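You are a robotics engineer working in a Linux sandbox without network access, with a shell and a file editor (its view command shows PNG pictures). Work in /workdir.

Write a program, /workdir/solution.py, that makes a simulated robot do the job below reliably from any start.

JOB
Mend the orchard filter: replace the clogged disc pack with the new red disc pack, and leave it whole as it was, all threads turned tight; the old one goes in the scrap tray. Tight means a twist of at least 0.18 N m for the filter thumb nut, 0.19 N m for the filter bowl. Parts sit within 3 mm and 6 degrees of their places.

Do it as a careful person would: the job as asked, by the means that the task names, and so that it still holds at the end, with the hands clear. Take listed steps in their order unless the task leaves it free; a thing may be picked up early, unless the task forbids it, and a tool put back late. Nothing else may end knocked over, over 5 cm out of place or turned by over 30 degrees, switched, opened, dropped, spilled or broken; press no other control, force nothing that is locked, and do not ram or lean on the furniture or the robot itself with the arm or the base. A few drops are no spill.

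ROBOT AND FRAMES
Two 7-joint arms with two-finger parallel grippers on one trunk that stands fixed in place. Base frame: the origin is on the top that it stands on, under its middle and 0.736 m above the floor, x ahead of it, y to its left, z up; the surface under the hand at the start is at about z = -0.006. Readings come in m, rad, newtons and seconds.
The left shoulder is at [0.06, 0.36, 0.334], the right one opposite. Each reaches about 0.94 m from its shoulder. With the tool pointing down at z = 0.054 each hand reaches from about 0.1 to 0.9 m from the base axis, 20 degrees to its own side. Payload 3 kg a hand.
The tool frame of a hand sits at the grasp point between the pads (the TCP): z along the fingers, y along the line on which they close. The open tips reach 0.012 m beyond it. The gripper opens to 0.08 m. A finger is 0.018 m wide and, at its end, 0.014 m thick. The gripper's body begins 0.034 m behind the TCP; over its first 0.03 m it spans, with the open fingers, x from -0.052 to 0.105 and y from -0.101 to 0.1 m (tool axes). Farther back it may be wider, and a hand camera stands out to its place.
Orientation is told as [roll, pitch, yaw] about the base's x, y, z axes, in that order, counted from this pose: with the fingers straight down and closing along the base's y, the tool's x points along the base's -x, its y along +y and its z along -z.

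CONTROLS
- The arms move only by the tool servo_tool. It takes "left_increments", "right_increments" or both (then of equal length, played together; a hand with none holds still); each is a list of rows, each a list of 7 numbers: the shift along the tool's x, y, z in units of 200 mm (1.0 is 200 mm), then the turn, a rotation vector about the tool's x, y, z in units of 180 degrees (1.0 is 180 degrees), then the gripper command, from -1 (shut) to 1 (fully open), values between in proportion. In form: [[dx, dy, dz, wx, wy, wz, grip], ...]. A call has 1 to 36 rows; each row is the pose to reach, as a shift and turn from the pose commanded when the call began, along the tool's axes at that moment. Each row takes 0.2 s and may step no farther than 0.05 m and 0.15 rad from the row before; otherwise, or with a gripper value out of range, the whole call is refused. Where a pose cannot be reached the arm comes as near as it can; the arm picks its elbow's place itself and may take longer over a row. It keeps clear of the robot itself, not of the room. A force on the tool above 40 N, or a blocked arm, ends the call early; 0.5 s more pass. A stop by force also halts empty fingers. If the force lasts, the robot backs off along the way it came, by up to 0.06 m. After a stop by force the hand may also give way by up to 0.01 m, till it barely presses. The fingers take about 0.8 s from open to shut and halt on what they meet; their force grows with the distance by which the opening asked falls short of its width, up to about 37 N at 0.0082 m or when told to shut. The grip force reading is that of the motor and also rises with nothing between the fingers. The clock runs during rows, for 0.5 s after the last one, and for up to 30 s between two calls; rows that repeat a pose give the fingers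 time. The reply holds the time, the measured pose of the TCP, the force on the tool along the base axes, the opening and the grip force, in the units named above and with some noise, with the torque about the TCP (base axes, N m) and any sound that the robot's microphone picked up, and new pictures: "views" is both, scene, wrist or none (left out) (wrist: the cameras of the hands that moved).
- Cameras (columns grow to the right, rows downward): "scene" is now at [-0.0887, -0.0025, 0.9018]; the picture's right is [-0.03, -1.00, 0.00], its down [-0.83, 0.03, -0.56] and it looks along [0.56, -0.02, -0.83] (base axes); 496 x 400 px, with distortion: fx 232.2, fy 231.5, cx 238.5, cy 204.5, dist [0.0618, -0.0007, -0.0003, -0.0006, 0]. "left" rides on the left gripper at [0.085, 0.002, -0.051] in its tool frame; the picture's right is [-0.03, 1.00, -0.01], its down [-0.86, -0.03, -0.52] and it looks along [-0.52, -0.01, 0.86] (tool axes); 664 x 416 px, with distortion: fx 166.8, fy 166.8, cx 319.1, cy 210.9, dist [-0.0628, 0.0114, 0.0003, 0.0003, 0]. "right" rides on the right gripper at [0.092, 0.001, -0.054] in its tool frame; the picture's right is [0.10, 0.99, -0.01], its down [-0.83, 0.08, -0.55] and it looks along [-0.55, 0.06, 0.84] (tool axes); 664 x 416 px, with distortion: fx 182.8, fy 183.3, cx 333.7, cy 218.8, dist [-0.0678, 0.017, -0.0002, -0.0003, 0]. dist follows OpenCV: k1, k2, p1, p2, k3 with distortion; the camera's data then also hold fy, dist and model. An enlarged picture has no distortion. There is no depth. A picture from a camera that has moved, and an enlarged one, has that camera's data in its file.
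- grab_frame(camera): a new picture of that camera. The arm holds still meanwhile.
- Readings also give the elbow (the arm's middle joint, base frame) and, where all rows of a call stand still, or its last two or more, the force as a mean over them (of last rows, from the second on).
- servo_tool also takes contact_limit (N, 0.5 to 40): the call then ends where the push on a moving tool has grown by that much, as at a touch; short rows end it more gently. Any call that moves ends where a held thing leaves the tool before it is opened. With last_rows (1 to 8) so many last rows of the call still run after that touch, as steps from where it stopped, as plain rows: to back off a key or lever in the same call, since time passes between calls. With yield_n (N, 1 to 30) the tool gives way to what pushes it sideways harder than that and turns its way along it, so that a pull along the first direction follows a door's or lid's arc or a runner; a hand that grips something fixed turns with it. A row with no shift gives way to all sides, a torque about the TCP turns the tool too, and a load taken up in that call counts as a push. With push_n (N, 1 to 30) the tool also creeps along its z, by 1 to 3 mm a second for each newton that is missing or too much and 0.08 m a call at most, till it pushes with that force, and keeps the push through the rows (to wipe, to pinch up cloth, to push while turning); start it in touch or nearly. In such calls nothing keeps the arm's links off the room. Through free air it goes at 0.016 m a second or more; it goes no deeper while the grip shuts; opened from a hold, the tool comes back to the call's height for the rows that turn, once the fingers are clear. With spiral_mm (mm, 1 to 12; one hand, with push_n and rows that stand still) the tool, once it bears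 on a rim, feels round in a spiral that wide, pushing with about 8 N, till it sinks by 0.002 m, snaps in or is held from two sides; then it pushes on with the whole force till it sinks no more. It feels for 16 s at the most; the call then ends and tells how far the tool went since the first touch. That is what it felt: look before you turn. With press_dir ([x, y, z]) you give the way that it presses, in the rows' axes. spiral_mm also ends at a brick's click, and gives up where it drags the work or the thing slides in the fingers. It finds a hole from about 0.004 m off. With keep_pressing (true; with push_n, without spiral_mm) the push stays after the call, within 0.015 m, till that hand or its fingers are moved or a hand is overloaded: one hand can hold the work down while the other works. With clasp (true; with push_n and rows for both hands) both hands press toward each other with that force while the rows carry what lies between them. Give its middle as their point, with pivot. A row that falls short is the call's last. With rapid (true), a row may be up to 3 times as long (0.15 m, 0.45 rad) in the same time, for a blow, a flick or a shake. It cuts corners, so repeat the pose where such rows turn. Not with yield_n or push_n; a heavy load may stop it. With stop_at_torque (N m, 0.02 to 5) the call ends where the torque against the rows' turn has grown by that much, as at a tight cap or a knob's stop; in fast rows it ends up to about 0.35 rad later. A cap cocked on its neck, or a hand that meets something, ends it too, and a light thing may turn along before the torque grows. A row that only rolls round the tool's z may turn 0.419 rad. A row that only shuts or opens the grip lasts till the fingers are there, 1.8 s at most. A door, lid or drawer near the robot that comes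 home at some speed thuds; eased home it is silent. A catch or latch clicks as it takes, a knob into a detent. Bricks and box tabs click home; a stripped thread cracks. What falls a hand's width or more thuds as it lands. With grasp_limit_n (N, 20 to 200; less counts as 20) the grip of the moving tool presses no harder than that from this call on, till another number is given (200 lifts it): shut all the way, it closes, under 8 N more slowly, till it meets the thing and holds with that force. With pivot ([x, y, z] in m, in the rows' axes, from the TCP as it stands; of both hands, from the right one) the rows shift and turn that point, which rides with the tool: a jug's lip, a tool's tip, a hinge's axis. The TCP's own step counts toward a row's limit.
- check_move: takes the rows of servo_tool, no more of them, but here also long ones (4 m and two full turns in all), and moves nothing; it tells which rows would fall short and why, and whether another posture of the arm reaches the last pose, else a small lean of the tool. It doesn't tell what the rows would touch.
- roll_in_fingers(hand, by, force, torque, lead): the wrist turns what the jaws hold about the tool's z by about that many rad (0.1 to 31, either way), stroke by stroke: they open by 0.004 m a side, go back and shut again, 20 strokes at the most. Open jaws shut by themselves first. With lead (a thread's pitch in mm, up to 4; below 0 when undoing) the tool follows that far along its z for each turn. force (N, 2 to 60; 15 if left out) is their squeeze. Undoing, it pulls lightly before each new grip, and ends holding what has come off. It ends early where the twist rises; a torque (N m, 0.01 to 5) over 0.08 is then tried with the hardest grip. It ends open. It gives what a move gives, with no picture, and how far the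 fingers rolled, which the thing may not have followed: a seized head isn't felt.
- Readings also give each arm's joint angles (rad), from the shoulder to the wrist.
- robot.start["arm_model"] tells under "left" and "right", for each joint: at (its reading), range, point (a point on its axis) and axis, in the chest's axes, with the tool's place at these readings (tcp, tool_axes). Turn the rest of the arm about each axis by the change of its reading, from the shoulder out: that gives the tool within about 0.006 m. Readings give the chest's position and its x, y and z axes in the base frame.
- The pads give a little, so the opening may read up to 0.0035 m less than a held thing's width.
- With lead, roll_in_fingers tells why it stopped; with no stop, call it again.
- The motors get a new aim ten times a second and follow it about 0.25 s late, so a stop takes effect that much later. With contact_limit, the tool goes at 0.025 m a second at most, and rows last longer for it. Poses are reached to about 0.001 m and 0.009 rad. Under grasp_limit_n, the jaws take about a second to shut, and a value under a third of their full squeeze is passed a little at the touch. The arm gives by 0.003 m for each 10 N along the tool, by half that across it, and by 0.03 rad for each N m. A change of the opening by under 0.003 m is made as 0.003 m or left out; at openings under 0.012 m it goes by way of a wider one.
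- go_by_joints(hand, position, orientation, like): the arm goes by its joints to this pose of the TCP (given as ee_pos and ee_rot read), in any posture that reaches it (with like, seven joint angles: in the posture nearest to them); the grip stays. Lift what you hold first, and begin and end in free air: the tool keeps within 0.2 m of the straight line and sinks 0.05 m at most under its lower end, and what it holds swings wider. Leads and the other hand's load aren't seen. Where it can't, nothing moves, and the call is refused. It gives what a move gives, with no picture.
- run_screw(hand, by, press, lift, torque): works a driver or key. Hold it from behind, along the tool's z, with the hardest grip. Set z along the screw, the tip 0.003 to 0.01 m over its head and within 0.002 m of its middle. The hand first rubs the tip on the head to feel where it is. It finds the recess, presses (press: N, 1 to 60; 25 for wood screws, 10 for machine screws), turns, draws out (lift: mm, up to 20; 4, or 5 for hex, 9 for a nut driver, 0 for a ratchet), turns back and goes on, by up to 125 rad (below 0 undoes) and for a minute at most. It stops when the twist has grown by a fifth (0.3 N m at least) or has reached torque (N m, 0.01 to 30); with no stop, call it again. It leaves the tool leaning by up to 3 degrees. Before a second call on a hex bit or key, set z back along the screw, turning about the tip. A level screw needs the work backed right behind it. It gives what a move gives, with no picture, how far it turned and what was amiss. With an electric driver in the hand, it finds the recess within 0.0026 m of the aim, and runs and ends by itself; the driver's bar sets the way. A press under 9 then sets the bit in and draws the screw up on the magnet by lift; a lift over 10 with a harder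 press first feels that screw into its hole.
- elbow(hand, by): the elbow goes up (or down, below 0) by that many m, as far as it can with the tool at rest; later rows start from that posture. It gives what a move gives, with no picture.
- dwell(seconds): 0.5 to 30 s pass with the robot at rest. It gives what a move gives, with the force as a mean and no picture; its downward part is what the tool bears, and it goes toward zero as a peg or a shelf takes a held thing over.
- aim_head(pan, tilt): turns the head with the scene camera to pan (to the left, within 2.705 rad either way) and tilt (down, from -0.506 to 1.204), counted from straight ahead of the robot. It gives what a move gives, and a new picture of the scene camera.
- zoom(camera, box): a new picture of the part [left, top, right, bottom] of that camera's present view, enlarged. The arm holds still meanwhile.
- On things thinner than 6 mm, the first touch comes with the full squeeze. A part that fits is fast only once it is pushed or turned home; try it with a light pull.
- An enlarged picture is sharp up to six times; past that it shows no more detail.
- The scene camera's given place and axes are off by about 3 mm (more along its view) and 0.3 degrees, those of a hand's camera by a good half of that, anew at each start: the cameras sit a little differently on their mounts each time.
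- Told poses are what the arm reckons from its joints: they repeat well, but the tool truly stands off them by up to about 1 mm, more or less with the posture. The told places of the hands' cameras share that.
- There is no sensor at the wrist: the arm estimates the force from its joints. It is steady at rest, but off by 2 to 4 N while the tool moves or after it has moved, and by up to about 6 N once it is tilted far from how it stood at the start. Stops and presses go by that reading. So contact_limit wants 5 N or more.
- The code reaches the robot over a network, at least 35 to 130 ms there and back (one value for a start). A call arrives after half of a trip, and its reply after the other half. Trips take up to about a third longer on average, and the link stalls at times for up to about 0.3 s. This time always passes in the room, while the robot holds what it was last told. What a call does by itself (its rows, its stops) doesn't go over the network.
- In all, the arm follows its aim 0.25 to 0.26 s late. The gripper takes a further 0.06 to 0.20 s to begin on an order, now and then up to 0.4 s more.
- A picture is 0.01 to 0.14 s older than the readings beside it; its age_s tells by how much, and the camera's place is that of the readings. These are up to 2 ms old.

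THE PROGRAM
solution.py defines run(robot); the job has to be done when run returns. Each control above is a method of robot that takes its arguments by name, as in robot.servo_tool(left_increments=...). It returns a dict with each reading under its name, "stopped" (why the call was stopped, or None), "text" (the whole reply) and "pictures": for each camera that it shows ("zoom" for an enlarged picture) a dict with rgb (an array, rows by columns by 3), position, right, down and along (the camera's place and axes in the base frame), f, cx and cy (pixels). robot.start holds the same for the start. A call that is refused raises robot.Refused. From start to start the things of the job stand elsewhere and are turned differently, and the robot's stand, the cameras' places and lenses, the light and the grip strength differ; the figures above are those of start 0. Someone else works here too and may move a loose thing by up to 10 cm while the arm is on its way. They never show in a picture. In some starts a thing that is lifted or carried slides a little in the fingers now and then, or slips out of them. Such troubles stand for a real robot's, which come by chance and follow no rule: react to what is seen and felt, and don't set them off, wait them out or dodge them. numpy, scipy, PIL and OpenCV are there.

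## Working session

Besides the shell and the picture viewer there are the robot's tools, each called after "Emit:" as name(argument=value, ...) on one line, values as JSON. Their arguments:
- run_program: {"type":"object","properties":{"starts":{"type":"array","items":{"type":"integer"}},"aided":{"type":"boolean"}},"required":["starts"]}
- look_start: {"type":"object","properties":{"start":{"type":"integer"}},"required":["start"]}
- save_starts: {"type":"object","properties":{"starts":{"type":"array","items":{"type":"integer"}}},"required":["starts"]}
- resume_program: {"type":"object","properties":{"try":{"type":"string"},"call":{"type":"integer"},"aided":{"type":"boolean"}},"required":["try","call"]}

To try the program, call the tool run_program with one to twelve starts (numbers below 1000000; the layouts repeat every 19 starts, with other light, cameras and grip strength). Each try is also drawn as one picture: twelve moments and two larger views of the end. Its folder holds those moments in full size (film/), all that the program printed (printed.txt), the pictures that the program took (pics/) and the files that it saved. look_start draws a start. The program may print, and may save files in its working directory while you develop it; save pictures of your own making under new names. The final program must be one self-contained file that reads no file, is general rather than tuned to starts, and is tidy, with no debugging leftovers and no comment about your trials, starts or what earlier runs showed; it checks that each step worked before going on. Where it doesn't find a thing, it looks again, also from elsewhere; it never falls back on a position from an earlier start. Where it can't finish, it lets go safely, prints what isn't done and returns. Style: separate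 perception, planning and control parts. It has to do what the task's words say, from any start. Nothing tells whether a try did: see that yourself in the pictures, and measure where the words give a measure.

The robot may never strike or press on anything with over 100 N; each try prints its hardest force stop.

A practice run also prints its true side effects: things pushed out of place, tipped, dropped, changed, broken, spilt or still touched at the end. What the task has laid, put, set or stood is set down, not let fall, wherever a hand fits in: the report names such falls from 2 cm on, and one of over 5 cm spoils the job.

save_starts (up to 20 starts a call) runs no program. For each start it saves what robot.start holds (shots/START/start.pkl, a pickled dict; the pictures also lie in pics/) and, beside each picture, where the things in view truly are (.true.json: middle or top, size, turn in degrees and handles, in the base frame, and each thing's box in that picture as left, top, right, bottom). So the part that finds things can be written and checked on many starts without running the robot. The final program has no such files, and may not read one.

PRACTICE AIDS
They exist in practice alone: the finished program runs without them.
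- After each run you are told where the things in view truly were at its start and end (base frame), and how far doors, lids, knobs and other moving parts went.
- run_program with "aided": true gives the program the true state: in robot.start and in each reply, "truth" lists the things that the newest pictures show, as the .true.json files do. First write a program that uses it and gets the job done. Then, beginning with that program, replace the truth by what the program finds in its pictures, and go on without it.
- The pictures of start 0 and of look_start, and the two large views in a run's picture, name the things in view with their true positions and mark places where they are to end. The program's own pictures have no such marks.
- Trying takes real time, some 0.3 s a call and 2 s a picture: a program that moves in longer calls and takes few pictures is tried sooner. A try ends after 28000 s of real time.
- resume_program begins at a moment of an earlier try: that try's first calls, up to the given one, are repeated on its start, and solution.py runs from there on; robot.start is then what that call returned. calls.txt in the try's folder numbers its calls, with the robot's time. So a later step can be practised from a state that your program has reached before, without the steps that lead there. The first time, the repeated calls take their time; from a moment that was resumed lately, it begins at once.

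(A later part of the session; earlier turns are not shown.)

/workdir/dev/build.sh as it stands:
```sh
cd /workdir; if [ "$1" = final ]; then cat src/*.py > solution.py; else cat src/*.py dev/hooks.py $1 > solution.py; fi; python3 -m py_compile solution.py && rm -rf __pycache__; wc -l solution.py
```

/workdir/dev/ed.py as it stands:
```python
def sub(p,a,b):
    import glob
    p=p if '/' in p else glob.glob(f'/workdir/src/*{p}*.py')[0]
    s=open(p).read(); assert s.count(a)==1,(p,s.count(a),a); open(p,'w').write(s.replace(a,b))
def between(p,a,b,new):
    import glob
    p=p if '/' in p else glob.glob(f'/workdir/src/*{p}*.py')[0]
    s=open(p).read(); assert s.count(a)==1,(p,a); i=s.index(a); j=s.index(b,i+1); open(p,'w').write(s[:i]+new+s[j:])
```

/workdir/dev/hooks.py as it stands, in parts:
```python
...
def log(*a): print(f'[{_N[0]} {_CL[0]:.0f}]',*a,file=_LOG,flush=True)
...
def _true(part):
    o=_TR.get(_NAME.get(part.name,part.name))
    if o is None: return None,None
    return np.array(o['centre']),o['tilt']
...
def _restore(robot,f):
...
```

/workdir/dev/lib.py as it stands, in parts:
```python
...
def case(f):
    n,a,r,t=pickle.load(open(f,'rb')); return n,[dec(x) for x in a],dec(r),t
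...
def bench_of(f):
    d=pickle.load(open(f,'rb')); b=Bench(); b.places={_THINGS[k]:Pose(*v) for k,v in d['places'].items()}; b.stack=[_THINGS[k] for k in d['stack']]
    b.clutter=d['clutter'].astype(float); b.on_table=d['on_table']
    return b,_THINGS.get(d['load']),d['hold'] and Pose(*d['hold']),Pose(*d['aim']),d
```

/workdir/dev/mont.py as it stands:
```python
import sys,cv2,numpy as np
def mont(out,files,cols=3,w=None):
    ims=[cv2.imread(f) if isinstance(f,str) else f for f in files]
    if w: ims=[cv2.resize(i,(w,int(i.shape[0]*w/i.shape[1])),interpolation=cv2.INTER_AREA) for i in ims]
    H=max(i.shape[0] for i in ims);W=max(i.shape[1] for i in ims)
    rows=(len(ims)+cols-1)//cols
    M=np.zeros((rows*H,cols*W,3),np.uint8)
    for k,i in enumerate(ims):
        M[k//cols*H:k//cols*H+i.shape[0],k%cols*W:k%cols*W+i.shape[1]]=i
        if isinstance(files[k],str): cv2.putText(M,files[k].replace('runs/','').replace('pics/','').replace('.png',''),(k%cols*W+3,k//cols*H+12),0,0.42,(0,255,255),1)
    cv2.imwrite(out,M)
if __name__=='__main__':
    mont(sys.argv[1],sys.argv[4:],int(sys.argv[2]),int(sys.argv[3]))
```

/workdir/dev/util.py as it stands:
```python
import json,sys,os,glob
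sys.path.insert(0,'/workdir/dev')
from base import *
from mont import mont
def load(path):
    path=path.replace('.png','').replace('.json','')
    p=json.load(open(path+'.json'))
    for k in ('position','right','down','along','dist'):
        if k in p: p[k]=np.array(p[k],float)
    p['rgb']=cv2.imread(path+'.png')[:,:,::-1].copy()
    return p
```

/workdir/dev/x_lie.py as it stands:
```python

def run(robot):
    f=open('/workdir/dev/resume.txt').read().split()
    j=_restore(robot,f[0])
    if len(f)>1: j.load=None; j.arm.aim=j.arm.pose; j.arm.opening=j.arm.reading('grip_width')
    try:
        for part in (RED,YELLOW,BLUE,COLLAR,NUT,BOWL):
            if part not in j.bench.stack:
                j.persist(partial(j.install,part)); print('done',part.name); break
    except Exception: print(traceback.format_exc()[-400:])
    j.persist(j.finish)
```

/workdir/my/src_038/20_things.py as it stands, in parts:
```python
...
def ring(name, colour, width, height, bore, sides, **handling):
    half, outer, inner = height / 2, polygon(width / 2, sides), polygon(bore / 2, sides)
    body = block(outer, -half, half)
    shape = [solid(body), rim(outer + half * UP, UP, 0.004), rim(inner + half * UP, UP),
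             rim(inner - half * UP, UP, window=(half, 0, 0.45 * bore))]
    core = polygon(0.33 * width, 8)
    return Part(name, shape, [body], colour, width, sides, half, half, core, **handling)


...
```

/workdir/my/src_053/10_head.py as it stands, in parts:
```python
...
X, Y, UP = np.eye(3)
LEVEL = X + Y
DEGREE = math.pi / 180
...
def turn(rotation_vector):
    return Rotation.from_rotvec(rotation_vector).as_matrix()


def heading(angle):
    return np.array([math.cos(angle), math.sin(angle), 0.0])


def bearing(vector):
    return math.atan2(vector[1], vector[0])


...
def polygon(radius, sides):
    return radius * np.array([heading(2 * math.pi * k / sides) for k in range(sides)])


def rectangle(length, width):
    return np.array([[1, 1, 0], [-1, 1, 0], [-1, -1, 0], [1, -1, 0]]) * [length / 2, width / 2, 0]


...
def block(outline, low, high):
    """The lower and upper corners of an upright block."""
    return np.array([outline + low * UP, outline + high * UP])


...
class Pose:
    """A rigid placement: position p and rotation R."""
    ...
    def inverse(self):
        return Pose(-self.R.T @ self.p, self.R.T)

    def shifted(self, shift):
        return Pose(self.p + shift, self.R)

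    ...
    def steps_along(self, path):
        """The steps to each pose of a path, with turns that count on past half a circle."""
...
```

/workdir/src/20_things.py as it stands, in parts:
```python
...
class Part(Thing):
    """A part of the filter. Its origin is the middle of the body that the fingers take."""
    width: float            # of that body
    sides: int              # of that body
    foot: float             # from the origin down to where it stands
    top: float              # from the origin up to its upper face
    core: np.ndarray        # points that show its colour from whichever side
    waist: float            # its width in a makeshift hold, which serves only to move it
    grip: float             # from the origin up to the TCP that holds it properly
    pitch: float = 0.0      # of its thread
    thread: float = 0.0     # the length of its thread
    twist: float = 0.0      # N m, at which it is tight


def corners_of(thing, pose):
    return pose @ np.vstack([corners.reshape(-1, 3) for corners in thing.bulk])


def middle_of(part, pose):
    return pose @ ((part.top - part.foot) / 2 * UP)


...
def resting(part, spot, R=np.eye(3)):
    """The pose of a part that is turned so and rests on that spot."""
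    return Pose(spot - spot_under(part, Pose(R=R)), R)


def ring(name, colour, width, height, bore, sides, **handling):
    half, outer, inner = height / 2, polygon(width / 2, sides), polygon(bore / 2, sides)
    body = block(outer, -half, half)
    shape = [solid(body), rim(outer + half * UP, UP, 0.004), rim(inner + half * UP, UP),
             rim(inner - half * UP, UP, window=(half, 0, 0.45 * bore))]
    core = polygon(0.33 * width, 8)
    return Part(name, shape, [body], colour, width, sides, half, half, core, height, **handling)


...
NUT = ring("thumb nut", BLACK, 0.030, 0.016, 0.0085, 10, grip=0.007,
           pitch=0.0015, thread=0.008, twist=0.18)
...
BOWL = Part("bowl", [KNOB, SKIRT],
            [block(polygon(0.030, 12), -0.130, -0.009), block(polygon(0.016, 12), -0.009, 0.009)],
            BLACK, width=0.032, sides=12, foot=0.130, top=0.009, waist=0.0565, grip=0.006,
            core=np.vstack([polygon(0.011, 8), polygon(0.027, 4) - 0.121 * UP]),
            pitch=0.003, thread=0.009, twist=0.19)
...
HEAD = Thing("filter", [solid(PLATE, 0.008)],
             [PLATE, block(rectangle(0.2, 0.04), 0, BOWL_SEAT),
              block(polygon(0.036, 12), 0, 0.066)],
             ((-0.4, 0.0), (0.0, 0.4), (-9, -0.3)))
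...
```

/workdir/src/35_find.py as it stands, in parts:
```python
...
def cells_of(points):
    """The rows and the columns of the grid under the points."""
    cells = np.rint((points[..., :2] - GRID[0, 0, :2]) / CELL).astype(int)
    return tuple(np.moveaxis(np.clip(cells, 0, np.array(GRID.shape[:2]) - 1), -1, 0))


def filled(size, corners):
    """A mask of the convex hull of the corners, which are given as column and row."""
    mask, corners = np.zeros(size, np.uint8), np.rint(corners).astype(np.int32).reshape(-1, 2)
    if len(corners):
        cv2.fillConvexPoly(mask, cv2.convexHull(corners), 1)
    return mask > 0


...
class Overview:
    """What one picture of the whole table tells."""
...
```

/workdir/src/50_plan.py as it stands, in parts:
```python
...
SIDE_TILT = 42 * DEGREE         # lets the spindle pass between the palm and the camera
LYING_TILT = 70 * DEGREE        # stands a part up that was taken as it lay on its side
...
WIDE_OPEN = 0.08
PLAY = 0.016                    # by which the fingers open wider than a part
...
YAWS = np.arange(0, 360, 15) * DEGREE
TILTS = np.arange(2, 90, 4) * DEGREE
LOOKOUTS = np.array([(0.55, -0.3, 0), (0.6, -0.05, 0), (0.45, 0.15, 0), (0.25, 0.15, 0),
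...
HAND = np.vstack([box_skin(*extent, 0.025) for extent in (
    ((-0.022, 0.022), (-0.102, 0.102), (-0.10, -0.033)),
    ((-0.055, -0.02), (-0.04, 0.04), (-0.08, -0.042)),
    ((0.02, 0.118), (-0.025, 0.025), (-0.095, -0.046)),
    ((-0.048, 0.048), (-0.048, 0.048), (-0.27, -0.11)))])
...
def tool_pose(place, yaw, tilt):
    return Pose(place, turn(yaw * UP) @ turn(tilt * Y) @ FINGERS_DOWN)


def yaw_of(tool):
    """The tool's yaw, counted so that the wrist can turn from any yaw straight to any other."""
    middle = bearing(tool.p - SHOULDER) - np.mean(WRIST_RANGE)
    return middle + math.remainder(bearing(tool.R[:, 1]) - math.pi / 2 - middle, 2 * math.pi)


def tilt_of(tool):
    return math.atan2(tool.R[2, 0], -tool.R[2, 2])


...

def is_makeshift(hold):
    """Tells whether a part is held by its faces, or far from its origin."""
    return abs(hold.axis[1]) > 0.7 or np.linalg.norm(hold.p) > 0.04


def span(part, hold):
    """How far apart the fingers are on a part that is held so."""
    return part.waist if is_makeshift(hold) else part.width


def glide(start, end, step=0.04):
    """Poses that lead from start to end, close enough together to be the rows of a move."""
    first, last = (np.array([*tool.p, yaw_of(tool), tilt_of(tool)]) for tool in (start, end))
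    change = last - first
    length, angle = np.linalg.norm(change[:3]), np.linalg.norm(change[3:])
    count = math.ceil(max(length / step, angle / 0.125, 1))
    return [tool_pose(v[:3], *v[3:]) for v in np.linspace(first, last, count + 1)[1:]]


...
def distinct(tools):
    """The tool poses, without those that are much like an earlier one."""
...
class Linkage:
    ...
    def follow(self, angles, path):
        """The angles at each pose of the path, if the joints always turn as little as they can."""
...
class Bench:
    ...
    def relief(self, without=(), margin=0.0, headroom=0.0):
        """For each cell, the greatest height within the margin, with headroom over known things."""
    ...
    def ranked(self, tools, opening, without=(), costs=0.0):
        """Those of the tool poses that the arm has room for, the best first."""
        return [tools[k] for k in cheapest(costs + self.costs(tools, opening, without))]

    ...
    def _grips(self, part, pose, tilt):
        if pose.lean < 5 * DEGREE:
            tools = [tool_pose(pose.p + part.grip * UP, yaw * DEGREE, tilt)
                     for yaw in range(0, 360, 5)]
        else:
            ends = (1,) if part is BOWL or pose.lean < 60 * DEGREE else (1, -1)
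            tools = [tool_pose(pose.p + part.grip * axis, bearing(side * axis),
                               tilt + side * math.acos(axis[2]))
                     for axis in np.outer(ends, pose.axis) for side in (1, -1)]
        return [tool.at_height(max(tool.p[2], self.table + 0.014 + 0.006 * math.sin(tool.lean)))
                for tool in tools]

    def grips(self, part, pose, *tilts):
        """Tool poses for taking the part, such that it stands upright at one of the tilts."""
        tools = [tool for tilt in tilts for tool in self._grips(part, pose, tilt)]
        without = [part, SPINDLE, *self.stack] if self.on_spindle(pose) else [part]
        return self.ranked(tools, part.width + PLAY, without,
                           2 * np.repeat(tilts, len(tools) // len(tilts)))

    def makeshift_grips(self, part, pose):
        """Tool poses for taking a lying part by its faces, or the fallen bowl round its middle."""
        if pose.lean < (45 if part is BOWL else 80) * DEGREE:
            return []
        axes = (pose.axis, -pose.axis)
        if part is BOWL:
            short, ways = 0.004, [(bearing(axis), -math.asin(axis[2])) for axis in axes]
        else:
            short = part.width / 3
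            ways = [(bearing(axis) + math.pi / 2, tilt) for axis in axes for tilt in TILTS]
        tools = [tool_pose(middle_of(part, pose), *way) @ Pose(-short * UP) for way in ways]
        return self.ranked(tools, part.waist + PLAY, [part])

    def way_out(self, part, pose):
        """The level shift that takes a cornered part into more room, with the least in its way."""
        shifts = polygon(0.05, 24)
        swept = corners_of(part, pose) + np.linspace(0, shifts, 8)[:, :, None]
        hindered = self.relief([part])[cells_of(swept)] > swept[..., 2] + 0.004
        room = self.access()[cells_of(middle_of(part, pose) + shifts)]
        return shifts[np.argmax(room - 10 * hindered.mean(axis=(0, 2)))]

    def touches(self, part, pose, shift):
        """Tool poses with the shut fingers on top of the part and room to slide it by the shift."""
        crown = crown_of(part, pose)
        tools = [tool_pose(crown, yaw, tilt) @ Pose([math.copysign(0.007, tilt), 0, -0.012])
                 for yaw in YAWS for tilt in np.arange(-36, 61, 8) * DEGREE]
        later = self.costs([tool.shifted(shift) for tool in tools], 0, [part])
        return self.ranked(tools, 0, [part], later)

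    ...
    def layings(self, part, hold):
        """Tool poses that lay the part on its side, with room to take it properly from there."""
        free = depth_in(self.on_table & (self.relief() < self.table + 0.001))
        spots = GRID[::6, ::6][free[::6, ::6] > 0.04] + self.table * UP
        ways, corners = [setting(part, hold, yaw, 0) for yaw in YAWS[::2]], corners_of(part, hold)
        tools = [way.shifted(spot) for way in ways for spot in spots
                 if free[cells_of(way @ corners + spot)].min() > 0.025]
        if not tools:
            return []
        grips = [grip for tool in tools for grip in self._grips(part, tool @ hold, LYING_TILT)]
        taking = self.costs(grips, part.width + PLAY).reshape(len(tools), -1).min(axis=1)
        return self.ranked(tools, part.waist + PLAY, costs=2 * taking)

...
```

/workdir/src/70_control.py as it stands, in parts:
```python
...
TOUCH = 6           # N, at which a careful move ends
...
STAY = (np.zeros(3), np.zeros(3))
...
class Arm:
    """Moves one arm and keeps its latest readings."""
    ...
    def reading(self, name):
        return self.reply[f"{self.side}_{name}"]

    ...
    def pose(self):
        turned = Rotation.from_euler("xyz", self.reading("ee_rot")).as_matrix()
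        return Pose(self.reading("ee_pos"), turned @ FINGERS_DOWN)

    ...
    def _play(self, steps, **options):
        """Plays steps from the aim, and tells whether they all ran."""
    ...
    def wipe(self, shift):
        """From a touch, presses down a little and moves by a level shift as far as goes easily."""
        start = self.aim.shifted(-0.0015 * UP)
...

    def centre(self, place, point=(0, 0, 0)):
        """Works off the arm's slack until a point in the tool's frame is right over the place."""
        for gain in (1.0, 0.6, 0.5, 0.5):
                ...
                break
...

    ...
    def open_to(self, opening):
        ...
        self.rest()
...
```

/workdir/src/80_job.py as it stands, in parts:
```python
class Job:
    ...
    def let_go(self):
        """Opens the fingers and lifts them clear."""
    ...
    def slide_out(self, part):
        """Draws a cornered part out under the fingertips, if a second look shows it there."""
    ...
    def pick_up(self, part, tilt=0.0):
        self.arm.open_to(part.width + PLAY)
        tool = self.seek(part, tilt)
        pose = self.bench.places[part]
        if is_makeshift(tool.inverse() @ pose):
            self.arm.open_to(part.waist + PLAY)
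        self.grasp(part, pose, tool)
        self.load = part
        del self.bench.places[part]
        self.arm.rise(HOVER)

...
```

```bash
cd /workdir && for r in 054 055 056 057; do echo == $r; cat runs/${r}_start5032/printed.txt | cut -c1-200 | head -24; grep -v "PRED\|UNCLEAR\|check:" runs/${r}_start5032/dev.log | grep -i "servo\|find_loose" | cut -c1-260 | head -8; done; cat dev/x_slide.py
```

```text
== 054
]
                             ~~~~~~~~~~~^^^^^^
  File "solution.py", line 1624, in slide_out
    tool = self.approach(self.bench.touches(part, pose, shift), HOVER)
  File "solution.py", line 1862, in g
    try: r=f(s,*a,**k)
           ~^^^^^^^^^^
  File "solution.py", line 1353, in approach
    raise NoRoom("the arm has no room to get there")
<run_path>.NoRoom: the arm has no room to get there

== 055
from [427.   35.8  20.4] want [475.3  48.7  20.4] now None None [443.  40.  20.]
                         ~~~~~~~~~~~~~^^^^^^^^^^^^^^^
  File "solution.py", line 966, in grips
    tools = [tool for tilt in tilts for tool in self._grips(part, pose, tilt)]
                                                ~~~~~~~~~~~^^^^^^^^^^^^^^^^^^
  File "solution.py", line 953, in _grips
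    if pose.lean < 5 * DEGREE:
       ^^^^^^^^^
AttributeError: 'NoneType' object has no attribute 'lean'

[8 620]     servo_tool stopped in row 13 (right hand): TOUCH z 42.3 F [ 3.8 -3.3  2.6] Tz -0.43 w 0.0
[15 630]    find_loose thumb nut [0.49, 0.43] NONE 0.9s
== 056
[8 620]     servo_tool stopped in row 14 (right hand): TOUCH z 42.3 F [ 3.5 -3.1  2.6] Tz -0.35 w 0.0
== 057
[8 620]     servo_tool stopped in row 14 (right hand): TOUCH z 42.2 F [ 3.5 -3.4  2.8] Tz -0.36 w 0.0

_wi=Arm.wipe
def _wi2(s,shift):
    for k in range(5):
        (s.follow(glide(s.aim,s.aim.shifted(shift/5),0.005),contact_limit=24) if k else _wi(s,shift/5)); s.robot.grab_frame(camera='right'); c,t=_true(_PART[0]); log('wipe',1000*s.pose.p,'F',np.array(s.reading('wrist_force')),'T',s.reading('torque'),c is not None and 1000*c,t)
Arm.wipe=_wi2
_PART=[]
def run(robot):
    f=open('/workdir/dev/resume.txt').read().split()
    j=_restore(robot,f[0]); part=globals()[f[1]]; _PART.append(part)
    try: j.slide_out(part)
    except Exception: print(traceback.format_exc()[-200:])
```

```bash
cd /workdir && python3 - <<'E'
exec(open('/workdir/dev/ed.py').read())
between('control','    def wipe(self, shift):','    def centre(','''    def wipe(self, shift):
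        """From a touch, moves slowly by a level shift while pressing down."""
        self._press(self.aim.steps_along(glide(self.aim, self.aim.shifted(shift), 0.002)))

''')
between('control','    def wiggle_down(self):','    def wipe(','''    def _press(self, steps, **options):
        self._play(steps, push_n=2 * TOUCH, press_dir=(-UP @ self.aim.R).tolist(), **options)
        self.aim = self.pose

    def wiggle_down(self):
        """Feels round for a hole while pressing down, and presses into it."""
        self._press([STAY, STAY], spiral_mm=3)

''')
E
cat > dev/x_slide.py <<'E'

_wi=Arm.wipe
def _wi2(s,shift):
    log('before',1000*s.pose.p,1000*shift); _wi(s,shift); s.robot.grab_frame(camera='right'); c,t=_true(_PART[0]); log('wipe',1000*s.pose.p,'F',np.array(s.reading('wrist_force')),'T',s.reading('torque'),c is not None and 1000*c,t)
Arm.wipe=_wi2
_PART=[]
def run(robot):
    f=open('/workdir/dev/resume.txt').read().split()
    j=_restore(robot,f[0]); part=globals()[f[1]]; _PART.append(part)
    try: j.slide_out(part)
    except Exception: print(traceback.format_exc()[-200:])
    j.let_go()
E
echo /workdir/runs/058_start5032/b070.pkl NUT > dev/resume.txt; sh dev/build.sh dev/x_slide.py; head -3 runs/058_start5032/calls.txt; grep -n zoom runs/058_start5032/calls.txt | tail -60 | head -24 | tr '\n' ';'
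```

```text
1910 solution.py
1 0.8 s servo_tool
2 5.8 s servo_tool
3 10.1 s servo_tool
355:355 530.7 s zoom;359:359 538.4 s zoom;369:369 550.9 s zoom;373:373 555.7 s zoom;376:376 558.1 s zoom;389:389 571.8 s zoom;394:394 577.9 s zoom;398:398 584.4 s zoom;408:408 596.7 s zoom;417:417 607.6 s zoom;425:425 615.4 s zoom;430:430 621.8 s zoom;435:435 630.2 s zoom;445:445 646.1 s zoom;450:450 654.6 s zoom;454:454 661.5 s zoom;458:458 666.5 s zoom;468:468 682.6 s zoom;473:473 691.1 s zoom;478:478 699.6 s zoom;483:483 707.6 s zoom;487:487 714.3 s zoom;492:492 724.5 s zoom;502:502 742.1 s zoom;
```

Emit:
resume_program(try="058_start5032", call=487, aided=true)

```text
start 5032: the program ran to its end; ended at 741 s after 15 calls; force stops 0; side effects: none; picture: runs/059_start5032/film.png
truly, at the start (base frame, m): filter head middle [0.415, -0.022, 0.077], turned 124.0 degrees; red disc pack middle [0.614, -0.109, 0.016], turned 155.0 degrees; yellow disc pack middle [0.415, -0.022, 0.099], turned 124.0 degrees; blue disc pack middle [0.415, -0.022, 0.121], turned 124.0 degrees; filter collar middle [0.415, -0.022, 0.137], turned 124.0 degrees; filter thumb nut middle [0.415, -0.022, 0.151], turned -138.0 degrees; filter bowl middle [0.415, -0.022, 0.124], turned 124.0 degrees; clogged disc pack middle [0.415, -0.022, 0.077], turned 124.0 degrees; filter scrap top [0.195, 0.214, 0.002], turned 160.0 degrees; orchard filter leaflet middle [0.239, -0.211, 0.131], turned 139.0 degrees; filter spares board middle [0.603, -0.187, 0.007], turned 92.0 degrees
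truly, at the end (base frame, m): filter head middle [0.415, -0.022, 0.077], turned 124.0 degrees; red disc pack middle [0.415, -0.022, 0.077], turned 151.0 degrees; yellow disc pack middle [0.415, -0.022, 0.099], turned 132.0 degrees; blue disc pack middle [0.415, -0.022, 0.121], turned 169.0 degrees; filter collar middle [0.415, -0.021, 0.137], turned 134.0 degrees; filter thumb nut middle [0.459, 0.057, 0.013], turned 125.0 degrees; filter bowl middle [0.4, 0.18, 0.068], turned 78.0 degrees; clogged disc pack middle [0.19, 0.215, 0.013], turned 14.0 degrees; filter scrap top [0.195, 0.214, 0.002], turned 160.0 degrees; filter spares board middle [0.603, -0.187, 0.007], turned 92.0 degrees; scrap tray middle [0.195, 0.214, 0.013], turned 160.0 degrees; orchard filter leaflet middle [0.239, -0.211, 0.131], turned 139.0 degrees
      ~~~~~~~~~~~^^^^^^
  File "solution.py", line 1646, in slide_out
    raise Trouble(f"the {part.name} had to be slid into the open")
<run_path>.Trouble: the thumb nut had to be slid into the open
```

```bash
cd /workdir && grep -v "PRED\|UNCLEAR\|check:" runs/059_start5032/dev.log | cut -c1-275 | head -30
```

```text
[6 724]    at [456.  57.  38.] yaw 180 tilt -36 gaps [  7.   7. -42. -60.] q [ 0.2  0.7  0.6  1.7  0.   1.3 -2.4]
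[8 725]    find_loose thumb nut [0.33, 0.9] off [-0.1 -0.  15.2] lean 36.9 ERR [ 0.2 -0.4  0.6] lean 36.9/37 1.1s
[10 732]     servo_tool stopped in row 17 (right hand): TOUCH z 41.7 F [ 3.1 -2.3  1.2] Tz -0.07 w 0.0
[10 732] before [455.7  56.5  41.7] [ 48.3 -12.9   0. ]
[11 737]    OFFAIM mm [ -2.3   2.4 -28.2] mrad [ 0.2 12.3  0.3] F [-6.1 -1.2 15. ] q [ 0.2  1.   0.5  1.5 -0.1  1.2 -2.5]
[12 738]    OFFAIM mm [ -2.3   2.4 -28.2] mrad [ 0.2 12.3  0.3] F [-6.  -1.  14.8] q [ 0.2  1.   0.5  1.5 -0.1  1.2 -2.5]
[13 738] wipe [501.7  46.1  13.5] F [-6.  -1.  14.8] T [-0.04, -0.34, -0.15] [459.  57.  13.] 37
```

```bash
cd /workdir && grep -n -A14 "^def find_held" my/final_045.py; ls my/*.py my/src* -d; for f in my/*.py; do echo $f; grep -n -A6 "^def find_held" $f | grep expected; grep -n "self.hold = " $f; done; python3 - <<'E'
exec(open('/workdir/dev/lib.py').read())
for f in sorted(glob.glob('runs/053_start5032/f*held.pkl'))[:10]:
    n,a,r,t=case(f); print(a[1].name,a[3].R[:,1],r.R[:,1],r.axis)
E
```

```text
628:def find_held(picture, part, tool, hold):
629-    """The pose of a held part in the tool's frame, or None. It may have slid from its hold."""
630-    expected = Pose(hold.p * [1, 0, 1], hold.R)
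631-    for reach, step, tilts in ((0.002, 0.001, [0]), (0.014, 0.001, range(-60, 61, 4))):
632-        poses = [tool @ Pose(expected.p, turn(tilt * DEGREE * Y) @ expected.R) for tilt in tilts]
633-        fit = search(picture, part.shape, poses, lattice((reach, 0, reach), step) @ tool.R.T, step,
634-                     (0.005, 0.0005, 0.005, 0.003, 0.1, 0.1), keep=6)
635-        if fit.support > 0.6:
636-            break
637-    return tool.inverse() @ fit.pose if fit.support > 0.45 else None
638-
639-
640-def find_spindle(picture, guess):
641-    """The pose of the bare spindle near the guess, or None."""
642-    fit = search(picture, SPINDLE.shape, [guess], lattice((0.01, 0.01, 0), 0.0005), 0.0005,
my/final_038.py
my/final_045.py
my/src_038
my/src_045b
my/src_053
my/final_038.py
629-    expected = Pose(hold.p * [1, 0, 1], hold.R)
631-        poses = [tool @ Pose(expected.p, turn(tilt * DEGREE * Y) @ expected.R) for tilt in tilts]
1188:        self.hold = None        # its pose in the tool's frame
1267:        self.hold = self.arm.pose.inverse() @ pose
1359:        self.hold = hold
my/final_045.py
630-    expected = Pose(hold.p * [1, 0, 1], hold.R)
632-        poses = [tool @ Pose(expected.p, turn(tilt * DEGREE * Y) @ expected.R) for tilt in tilts]
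1229:        self.hold = None        # its pose in the tool's frame
1310:        self.hold = self.arm.pose.inverse() @ pose
1403:        self.hold = hold
bowl [-0.5142  0.8577  0.0036] [-0.6057  0.7957  0.0023] [-0.0026  0.0009 -1.    ]
thumb nut [-0.7218  0.6921  0.0014] [-0.7718  0.6359  0.0021] [-0.0017  0.0012 -1.    ]
collar [-0.4994  0.8664  0.002 ] [-0.5046  0.8633  0.0016] [-0.0039 -0.0004 -1.    ]
blue disc pack [-0.4908  0.8713  0.002 ] [-0.4934  0.8698  0.0006] [ 0.0011  0.0014 -1.    ]
yellow disc pack [-0.6756 -0.4176 -0.6075] [-0.6745 -0.4198 -0.6073] [ 0.6668  0.0067 -0.7452]
clogged disc pack [-0.6763 -0.4151 -0.6085] [-0.6978 -0.3471 -0.6266] [ 0.6671  0.0036 -0.745 ]
red disc pack [-0.9855 -0.1629 -0.0475] [-0.9837 -0.1746 -0.0439] [ 0.0468 -0.0123 -0.9988]
red disc pack [-0.6796 -0.402  -0.6136] [-0.6836 -0.3856 -0.6197] [ 0.6717 -0.0002 -0.7408]
red disc pack [-0.6836 -0.3856 -0.6197] [-0.6805 -0.3961 -0.6165] [ 0.6695  0.006  -0.7428]
yellow disc pack [-0.6216 -0.5471 -0.5607] [-0.6189 -0.5502 -0.5606] [ 0.6707  0.0013 -0.7417]
```

```bash
cd /workdir && python3 - <<'E'
exec(open('/workdir/dev/ed.py').read())
between('control','    def _press(self','    def centre(','''    def wiggle_down(self):
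        """Feels round for a hole while pressing down, and presses into it."""
        self._play([STAY, STAY], push_n=2 * TOUCH, spiral_mm=3,
                   press_dir=(-UP @ self.aim.R).tolist())
        self.aim = self.pose

    def wipe(self, shift):
        """From a touch, presses down a little and moves by a level shift as far as goes easily."""
        start = self.aim.shifted(-0.0015 * UP)
        self.follow([start, *glide(start, start.shifted(shift), 0.005)], contact_limit=4 * TOUCH)

''')
E
cat > dev/t54.py <<'E'
exec(open('/workdir/dev/lib.py').read())
import collections, multiprocessing as mp
files=sorted(glob.glob('/workdir/runs/04[34]_start*/b*.pkl'))
NEG=np.arange(-30,0,4)*DEGREE
def skew(b,part,pose,tilts):
    if part is BOWL or pose.lean<0.1: return []
    tools=[tool_pose(pose.p,bearing(pose.axis)+yaw,tilt)@Pose(-part.grip*UP) for yaw in YAWS for tilt in tilts]
    return b.ranked(tools,part.width+PLAY,[part])
def kind(b,part,pose):
    return ('regular' if (b.grips(part,pose,0.0,SIDE_TILT) or b.grips(part,pose,*TILTS)) else 'makeshift' if b.makeshift_grips(part,pose) else 'skew' if skew(b,part,pose,TILTS) else 'neg' if b.grips(part,pose,*NEG) or skew(b,part,pose,NEG) else 'touch' if b.touches(part,pose,b.way_out(part,pose)) else 'none')
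def one(k):
    rng=np.random.default_rng(k); f=files[rng.integers(len(files))]
    b,part,hold,aim,d=bench_of(f)
    if not part or HEAD not in b.places: return
    rel=b.relief(); lying=rng.random()<(0.8 if part is BOWL else 0.3)
    for _ in range(200):
        s=rng.random(); spot=(s*aim.p+(1-s)*b.places[HEAD].p+rng.normal(0,0.06,3))*LEVEL
        pose=resting(part,spot,turn(math.pi/2*heading(rng.uniform(0,7))) if lying else np.eye(3))
        C=corners_of(part,pose); h=rel[filled(rel.shape,np.dstack(cells_of(C)[::-1]))].max()
        if h<b.table+0.013 and b.on_table[cells_of(spot)]: break
    else: return
    pose=b.places[part]=pose.shifted(h*UP)
    return ('pack' if 'pack' in part.name else part.name,'lying' if lying else 'upright'),kind(b,part,pose),f,pose.p,pose.axis
with mp.Pool() as p: R=[r for r in p.map(one,range(1500)) if r]
C=collections.defaultdict(collections.Counter)
for r in R: C[r[0]][r[1]]+=1
for k in sorted(C): print(k,sorted(C[k].items()))
pickle.dump(R,open('/tmp/mc.pkl','wb'))
E
time python3 dev/t54.py
```

```text
('bowl', 'lying') [('makeshift', 49), ('neg', 3), ('none', 3), ('regular', 41), ('touch', 34)]
('bowl', 'upright') [('regular', 36)]
('collar', 'lying') [('makeshift', 18), ('neg', 1), ('none', 5), ('regular', 17), ('skew', 5), ('touch', 4)]
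('collar', 'upright') [('neg', 1), ('none', 12), ('regular', 85), ('touch', 6)]
('pack', 'lying') [('makeshift', 40), ('neg', 5), ('none', 8), ('regular', 46), ('skew', 14), ('touch', 10)]
('pack', 'upright') [('neg', 19), ('none', 28), ('regular', 266), ('touch', 17)]
('thumb nut', 'lying') [('makeshift', 12), ('neg', 2), ('none', 4), ('regular', 22), ('skew', 6), ('touch', 4)]
('thumb nut', 'upright') [('neg', 1), ('none', 22), ('regular', 101), ('touch', 8)]
real	0m55.221s
user	1m37.518s
sys	0m6.083s
```

```bash
cd /workdir && python3 - <<'E'
exec(open('/workdir/dev/lib.py').read())
import collections
R=pickle.load(open('/tmp/mc.pkl','rb'))
im=np.full((800,800,3),255,np.uint8)
P=lambda p:(int(400+p[0]*1400),int(400-p[1]*1400))
for c in HEAD.bulk: cv2.polylines(im,[np.int32([P(p) for p in c[0]])],True,(0,0,0))
col=dict(regular=(200,200,200),makeshift=(200,200,200),skew=(0,200,0),neg=(255,0,0),touch=(0,160,255),none=(0,0,255))
for k,kind,f,p,ax in R:
    b=bench_of(f)[0]; h=b.places[HEAD]; q=h.inverse()@p
    if h.R[0,1]<0: q=-q
    cv2.circle(im,P(q),7 if k[0]=='bowl' else 4,col[kind],-1 if k[1]=='upright' else 1)
cv2.imwrite('my/a.png',im)
E
```

```text
(no output)
```

View /workdir/my/a.png

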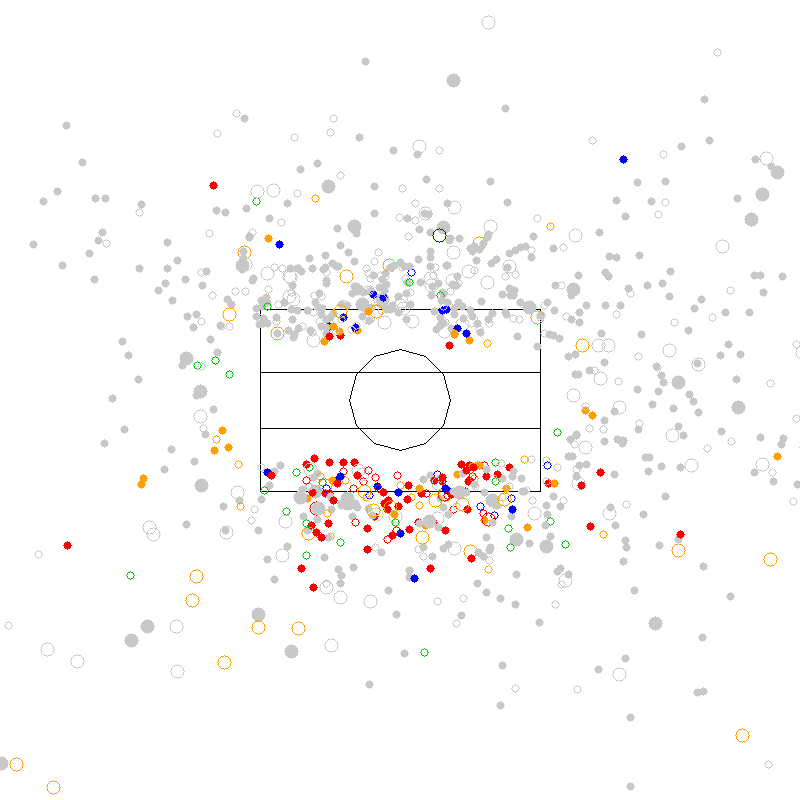

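```bash
cd /workdir && cat > dev/t55.py <<'E'
exec(open('/workdir/dev/t54.py').read().split('def one')[0])
R=pickle.load(open('/tmp/mc.pkl','rb'))
def one(r):
    k,kd,f,p,ax=r
    b,part,hold,aim,d=bench_of(f)
    pose=b.places[part]=Pose(p,turn(np.cross(UP,ax)*math.pi/2) if k[1]=='lying' else np.eye(3))
    b.clutter=np.where(ndimage.maximum_filter(b.clutter,5)>0.26,b.clutter,0)
    return kd,kind(b,part,pose)
with mp.Pool() as p: print(sorted(collections.Counter(p.map(one,[r for r in R if r[1] in('none','touch')])).items()))
E
python3 dev/t55.py; python3 - <<'E'
exec(open('/workdir/dev/lib.py').read())
fs=sorted(glob.glob('runs/053_start2005/f*overview.pkl'))[2:14]
ims=[]
for f in fs:
    n,a,r,t=case(f); o=Overview(*a); im=np.ascontiguousarray(a[0].rgb[:,:,::-1].astype(np.uint8)); im[o.bare_pixels]=im[o.bare_pixels]//2+np.uint8([0,120,0]); ims.append(im)
mont('my/a.png',ims,4,400)
E
```

```text
[(('none', 'neg'), 1), (('none', 'none'), 60), (('none', 'regular'), 6), (('none', 'skew'), 1), (('none', 'touch'), 14), (('touch', 'makeshift'), 3), (('touch', 'neg'), 2), (('touch', 'regular'), 7), (('touch', 'skew'), 2), (('touch', 'touch'), 69)]
```

View /workdir/my/a.png

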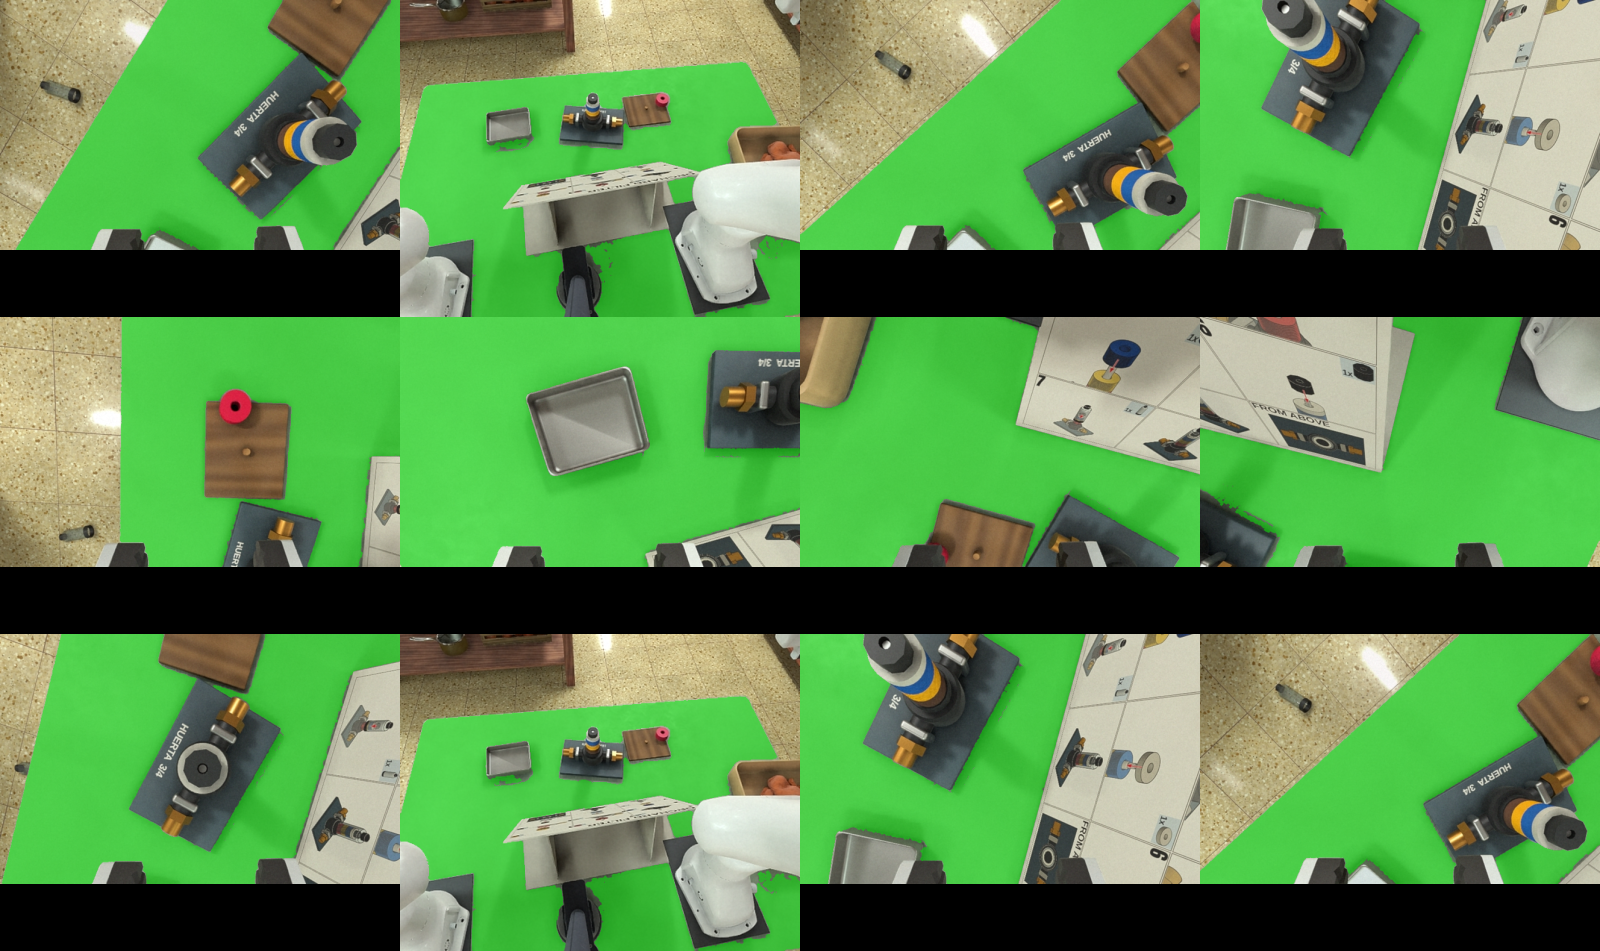

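```bash
cd /workdir && cat > dev/t55.py <<'E'
exec(open('/workdir/dev/t54.py').read().split('def one')[0])
R=pickle.load(open('/tmp/mc.pkl','rb'))
_aa=arm_at; _H=HAND
def one(r):
    global arm_at,HAND
    k,kd,f,p,ax=r
    b,part,hold,aim,d=bench_of(f)
    pose=b.places[part]=Pose(p,turn(np.cross(UP,ax)*math.pi/2) if k[1]=='lying' else np.eye(3))
    out=[]
    arm_at=lambda t:(_aa(t)[0]+UP,_aa(t)[1]); out.append(('noarm',kd,kind(b,part,pose)))
    arm_at=lambda t:(_aa(t)[0],_aa(t)[1]*0); out.append(('nostrain',kd,kind(b,part,pose)))
    arm_at=_aa
    bulk=list(HEAD.bulk); HEAD.bulk[1:]=[block(rectangle(0.2,0.03),0,0.05),block(polygon(0.03,12),0,0.066)]; out.append(('slimhead',kd,kind(b,part,pose))); HEAD.bulk[:]=bulk
    n=sum(bool(b.touches(part,pose,s)) for s in polygon(0.04,12) if (b.relief([part])[cells_of(sw:=corners_of(part,pose)+np.linspace(0,s,8)[:,None])]>sw[...,2]+0.004).mean()<0.03)
    out.append(('anyway',kd,n>0))
    return out
with mp.Pool() as p:
    for x in sorted(collections.Counter(sum(p.map(one,[r for r in R if r[1] in('none','touch')]),[])).items()): print(x)
E
python3 dev/t55.py
```

```text
(('anyway', 'none', False), 65)
(('anyway', 'none', True), 17)
(('anyway', 'touch', True), 83)
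(('noarm', 'none', 'makeshift'), 1)
(('noarm', 'none', 'neg'), 6)
(('noarm', 'none', 'none'), 44)
(('noarm', 'none', 'regular'), 15)
(('noarm', 'none', 'skew'), 5)
(('noarm', 'none', 'touch'), 11)
(('noarm', 'touch', 'makeshift'), 7)
(('noarm', 'touch', 'neg'), 6)
(('noarm', 'touch', 'regular'), 15)
(('noarm', 'touch', 'skew'), 7)
(('noarm', 'touch', 'touch'), 48)
(('nostrain', 'none', 'none'), 78)
(('nostrain', 'none', 'regular'), 1)
(('nostrain', 'none', 'touch'), 3)
(('nostrain', 'touch', 'makeshift'), 2)
(('nostrain', 'touch', 'neg'), 1)
(('nostrain', 'touch', 'none'), 1)
(('nostrain', 'touch', 'regular'), 7)
(('nostrain', 'touch', 'skew'), 1)
(('nostrain', 'touch', 'touch'), 71)
(('slimhead', 'none', 'makeshift'), 1)
(('slimhead', 'none', 'none'), 70)
(('slimhead', 'none', 'regular'), 3)
(('slimhead', 'none', 'touch'), 8)
(('slimhead', 'touch', 'makeshift'), 1)
(('slimhead', 'touch', 'neg'), 8)
(('slimhead', 'touch', 'none'), 1)
(('slimhead', 'touch', 'regular'), 8)
(('slimhead', 'touch', 'skew'), 5)
(('slimhead', 'touch', 'touch'), 60)
```

```bash
cd /workdir && python3 - <<'E'
exec(open('/workdir/dev/ed.py').read())
sub('things','''    waist: float            # its width in a makeshift hold, which serves only to move it
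''','')
sub('things','half, half, core, height, **handling)','half, half, core, **handling)')
sub('things','''            [block(polygon(0.030, 12), -0.130, -0.009), block(polygon(0.016, 12), -0.009, 0.009)],
            BLACK, width=0.032, sides=12, foot=0.130, top=0.009, waist=0.0565, grip=0.006,''','''            [block(polygon(0.0293, 12), -0.130, -0.009), block(polygon(0.016, 12), -0.009, 0.009)],
            BLACK, width=0.032, sides=12, foot=0.130, top=0.009, grip=0.006,''')
sub('plan','TILTS = np.arange(2, 90, 4) * DEGREE','TILTS = np.arange(-30, 90, 4) * DEGREE')
between('plan','def is_makeshift(hold):','def glide(','''def is_makeshift(hold):
    """Tells whether a hold serves only to move a part: askew, or far from the part's origin."""
    return abs(hold.axis[1]) > 0.1 or np.linalg.norm(hold.p) > 0.04


def span(part, hold):
    """How far apart the fingers are on a part that is held so."""
    return np.ptp(corners_of(part, hold)[:, 1]) if is_makeshift(hold) else part.width


''')
sub('plan','''            ends = (1,) if part is BOWL or pose.lean < 60 * DEGREE else (1, -1)
            tools = [tool_pose(pose.p + part.grip * axis, bearing(side * axis),
                               tilt + side * math.acos(axis[2]))
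                     for axis in np.outer(ends, pose.axis) for side in (1, -1)]
''','''            axes = [pose.axis] if part is BOWL else [pose.axis, -pose.axis]
            tools = [tool_pose(pose.p + part.grip * axis, bearing(side * axis),
                               tilt + side * math.acos(axis[2]))
                     for axis in axes for side in (1, -1)]
''')
sub('plan','2 * np.repeat(tilts, len(tools) // len(tilts)))','2 * np.repeat(np.abs(tilts), len(tools) // len(tilts)))')
between('plan','    def makeshift_grips(','    def way_out(','''    def makeshift_grips(self, part, pose):
        """Tool poses for taking the fallen bowl round its middle, others by the faces or askew."""
        if pose.lean < (45 if part is BOWL else 10) * DEGREE:
            return []
        grips, middle = [], middle_of(part, pose)
        for skew in (0,) if part is BOWL else (90, 30, -30, 15, -15, 45, -45, 65, -65):
            tools = [tool_pose(middle, bearing(axis) + skew * DEGREE, tilt) @ Pose(-part.grip * UP)
                     for axis in (pose.axis, -pose.axis)
                     for tilt in ([-math.asin(axis[2])] if part is BOWL else TILTS)]
            grips += self.ranked(tools, span(part, tools[0].inverse() @ pose) + PLAY, [part])
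        return grips

''')
sub('plan','''        grips = [grip for tool in tools for grip in self._grips(part, tool @ hold, LYING_TILT)]
''','''        grips = [grip for tool in tools for tilt in (0, LYING_TILT)
                 for grip in self._grips(part, tool @ hold, tilt)]
''')
sub('plan','self.ranked(tools, part.waist + PLAY, costs=2 * taking)','self.ranked(tools, span(part, hold) + PLAY, costs=2 * taking)')
sub('plan','"""Tool poses that lay the part on its side, with room to take it properly from there."""','"""Tool poses that lay the part down anyhow, with room to take it properly from there."""')
sub('job','''        if is_makeshift(tool.inverse() @ pose):
            self.arm.open_to(part.waist + PLAY)
''','''        if is_makeshift(hold := tool.inverse() @ pose):
            self.arm.open_to(min(WIDE_OPEN, span(part, hold) + PLAY))
''')
E
grep -n waist src/*.py; python3 - <<'E'
exec(open('/workdir/dev/lib.py').read())
b,part,hold,aim,d=bench_of('runs/058_start5032/b070.pkl')
p=b.places[NUT]; t=time.time()
g=b.grips(NUT,p,*TILTS); m=b.makeshift_grips(NUT,p); print(len(g),len(m),time.time()-t)
for t in list(distinct(m))[:8]:
    h=t.inverse()@p; t0=time.time(); L=b.layings(NUT,h); print(round(yaw_of(t)/DEGREE),round(tilt_of(t)/DEGREE),h.axis,span(NUT,h),len(L),time.time()-t0)
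E
```

```text
0 2 0.11659598350524902
19 26 [-0.1746  0.1562 -0.9722] 0.03209873049801698 333 1.2242305278778076
199 -26 [ 0.1746 -0.1562 -0.9722] 0.03209873049801698 331 0.9237995147705078
```

```bash
cd /workdir && python3 - <<'E'
exec(open('/workdir/dev/ed.py').read())
sub('plan','''                     for axis in axes for side in (1, -1)]
''','''                     for axis in axes if axis[2] > -0.5 for side in (1, -1)]
''')
E
echo /workdir/runs/058_start5032/b070.pkl > dev/resume.txt; sh dev/build.sh dev/x_lie.py
```

```text
1907 solution.py
```

Emit:
resume_program(try="058_start5032", call=487, aided=true)

```text
start 5032: the program ran to its end; ended at 1039 s after 198 calls; force stops 0; side effects: none; picture: runs/060_start5032/film.png
truly, at the start (base frame, m): filter head middle [0.415, -0.022, 0.077], turned 124.0 degrees; red disc pack middle [0.614, -0.109, 0.016], turned 155.0 degrees; yellow disc pack middle [0.415, -0.022, 0.099], turned 124.0 degrees; blue disc pack middle [0.415, -0.022, 0.121], turned 124.0 degrees; filter collar middle [0.415, -0.022, 0.137], turned 124.0 degrees; filter thumb nut middle [0.415, -0.022, 0.151], turned -138.0 degrees; filter bowl middle [0.415, -0.022, 0.124], turned 124.0 degrees; clogged disc pack middle [0.415, -0.022, 0.077], turned 124.0 degrees; filter scrap top [0.195, 0.214, 0.002], turned 160.0 degrees; orchard filter leaflet middle [0.239, -0.211, 0.131], turned 139.0 degrees; filter spares board middle [0.603, -0.187, 0.007], turned 92.0 degrees
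truly, at the end (base frame, m): filter head middle [0.415, -0.022, 0.077], turned 124.0 degrees; red disc pack middle [0.415, -0.022, 0.077], turned 151.0 degrees; yellow disc pack middle [0.415, -0.022, 0.099], turned 132.0 degrees; blue disc pack middle [0.415, -0.022, 0.121], turned 169.0 degrees; filter collar middle [0.415, -0.021, 0.137], turned 134.0 degrees; filter thumb nut middle [0.454, 0.058, 0.013], turned 123.0 degrees; filter bowl middle [0.4, 0.18, 0.068], turned 78.0 degrees; clogged disc pack middle [0.19, 0.215, 0.013], turned 14.0 degrees; filter scrap top [0.195, 0.214, 0.002], turned 160.0 degrees; orange t-shirt middle [0.555, -0.532, 0.036], its own corners (two of the hem, then the upper outer ends) [[0.599, -0.481, 0.006], [0.564, -0.525, 0.006], [0.462, -0.493, 0.005], [0.649, -0.543, 0.005]], the middle of its top edge [0.478, -0.602, 0.006], 21% lying open; small wash basket middle [0.545, -0.528, 0.031], turned 138.0 degrees
Trying again, since the thumb nut had to be slid into the open.
Trying again, since the thumb nut had to be slid into the open.
Trying again, since the thumb nut had to be slid into the open.
Trying again, since the thumb nut had to be slid into the open.
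Trying again, since the thumb nut had to be slid into the open.
Trying again, since the thumb nut had to be slid into the open.
Trying again, since something is in the way of the fingers at the thumb nut.
Trying again, since something is in the way of the fingers at the thumb nut.
^^^^^^^
  File "solution.py", line 1876, in g
    try: r=f(s,*a,**k)
           ~^^^^^^^^^^
  File "solution.py", line 1662, in pick_up
    self.grasp(part, pose, tool)
    ~~~~~~~~~~^^^^^^^^^^^^^^^^^^
  File "solution.py", line 1368, in grasp
    raise Trouble(f"something is in the way of the fingers at the {part.name}")
<run_path>.Trouble: something is in the way of the fingers at the thumb nut
```

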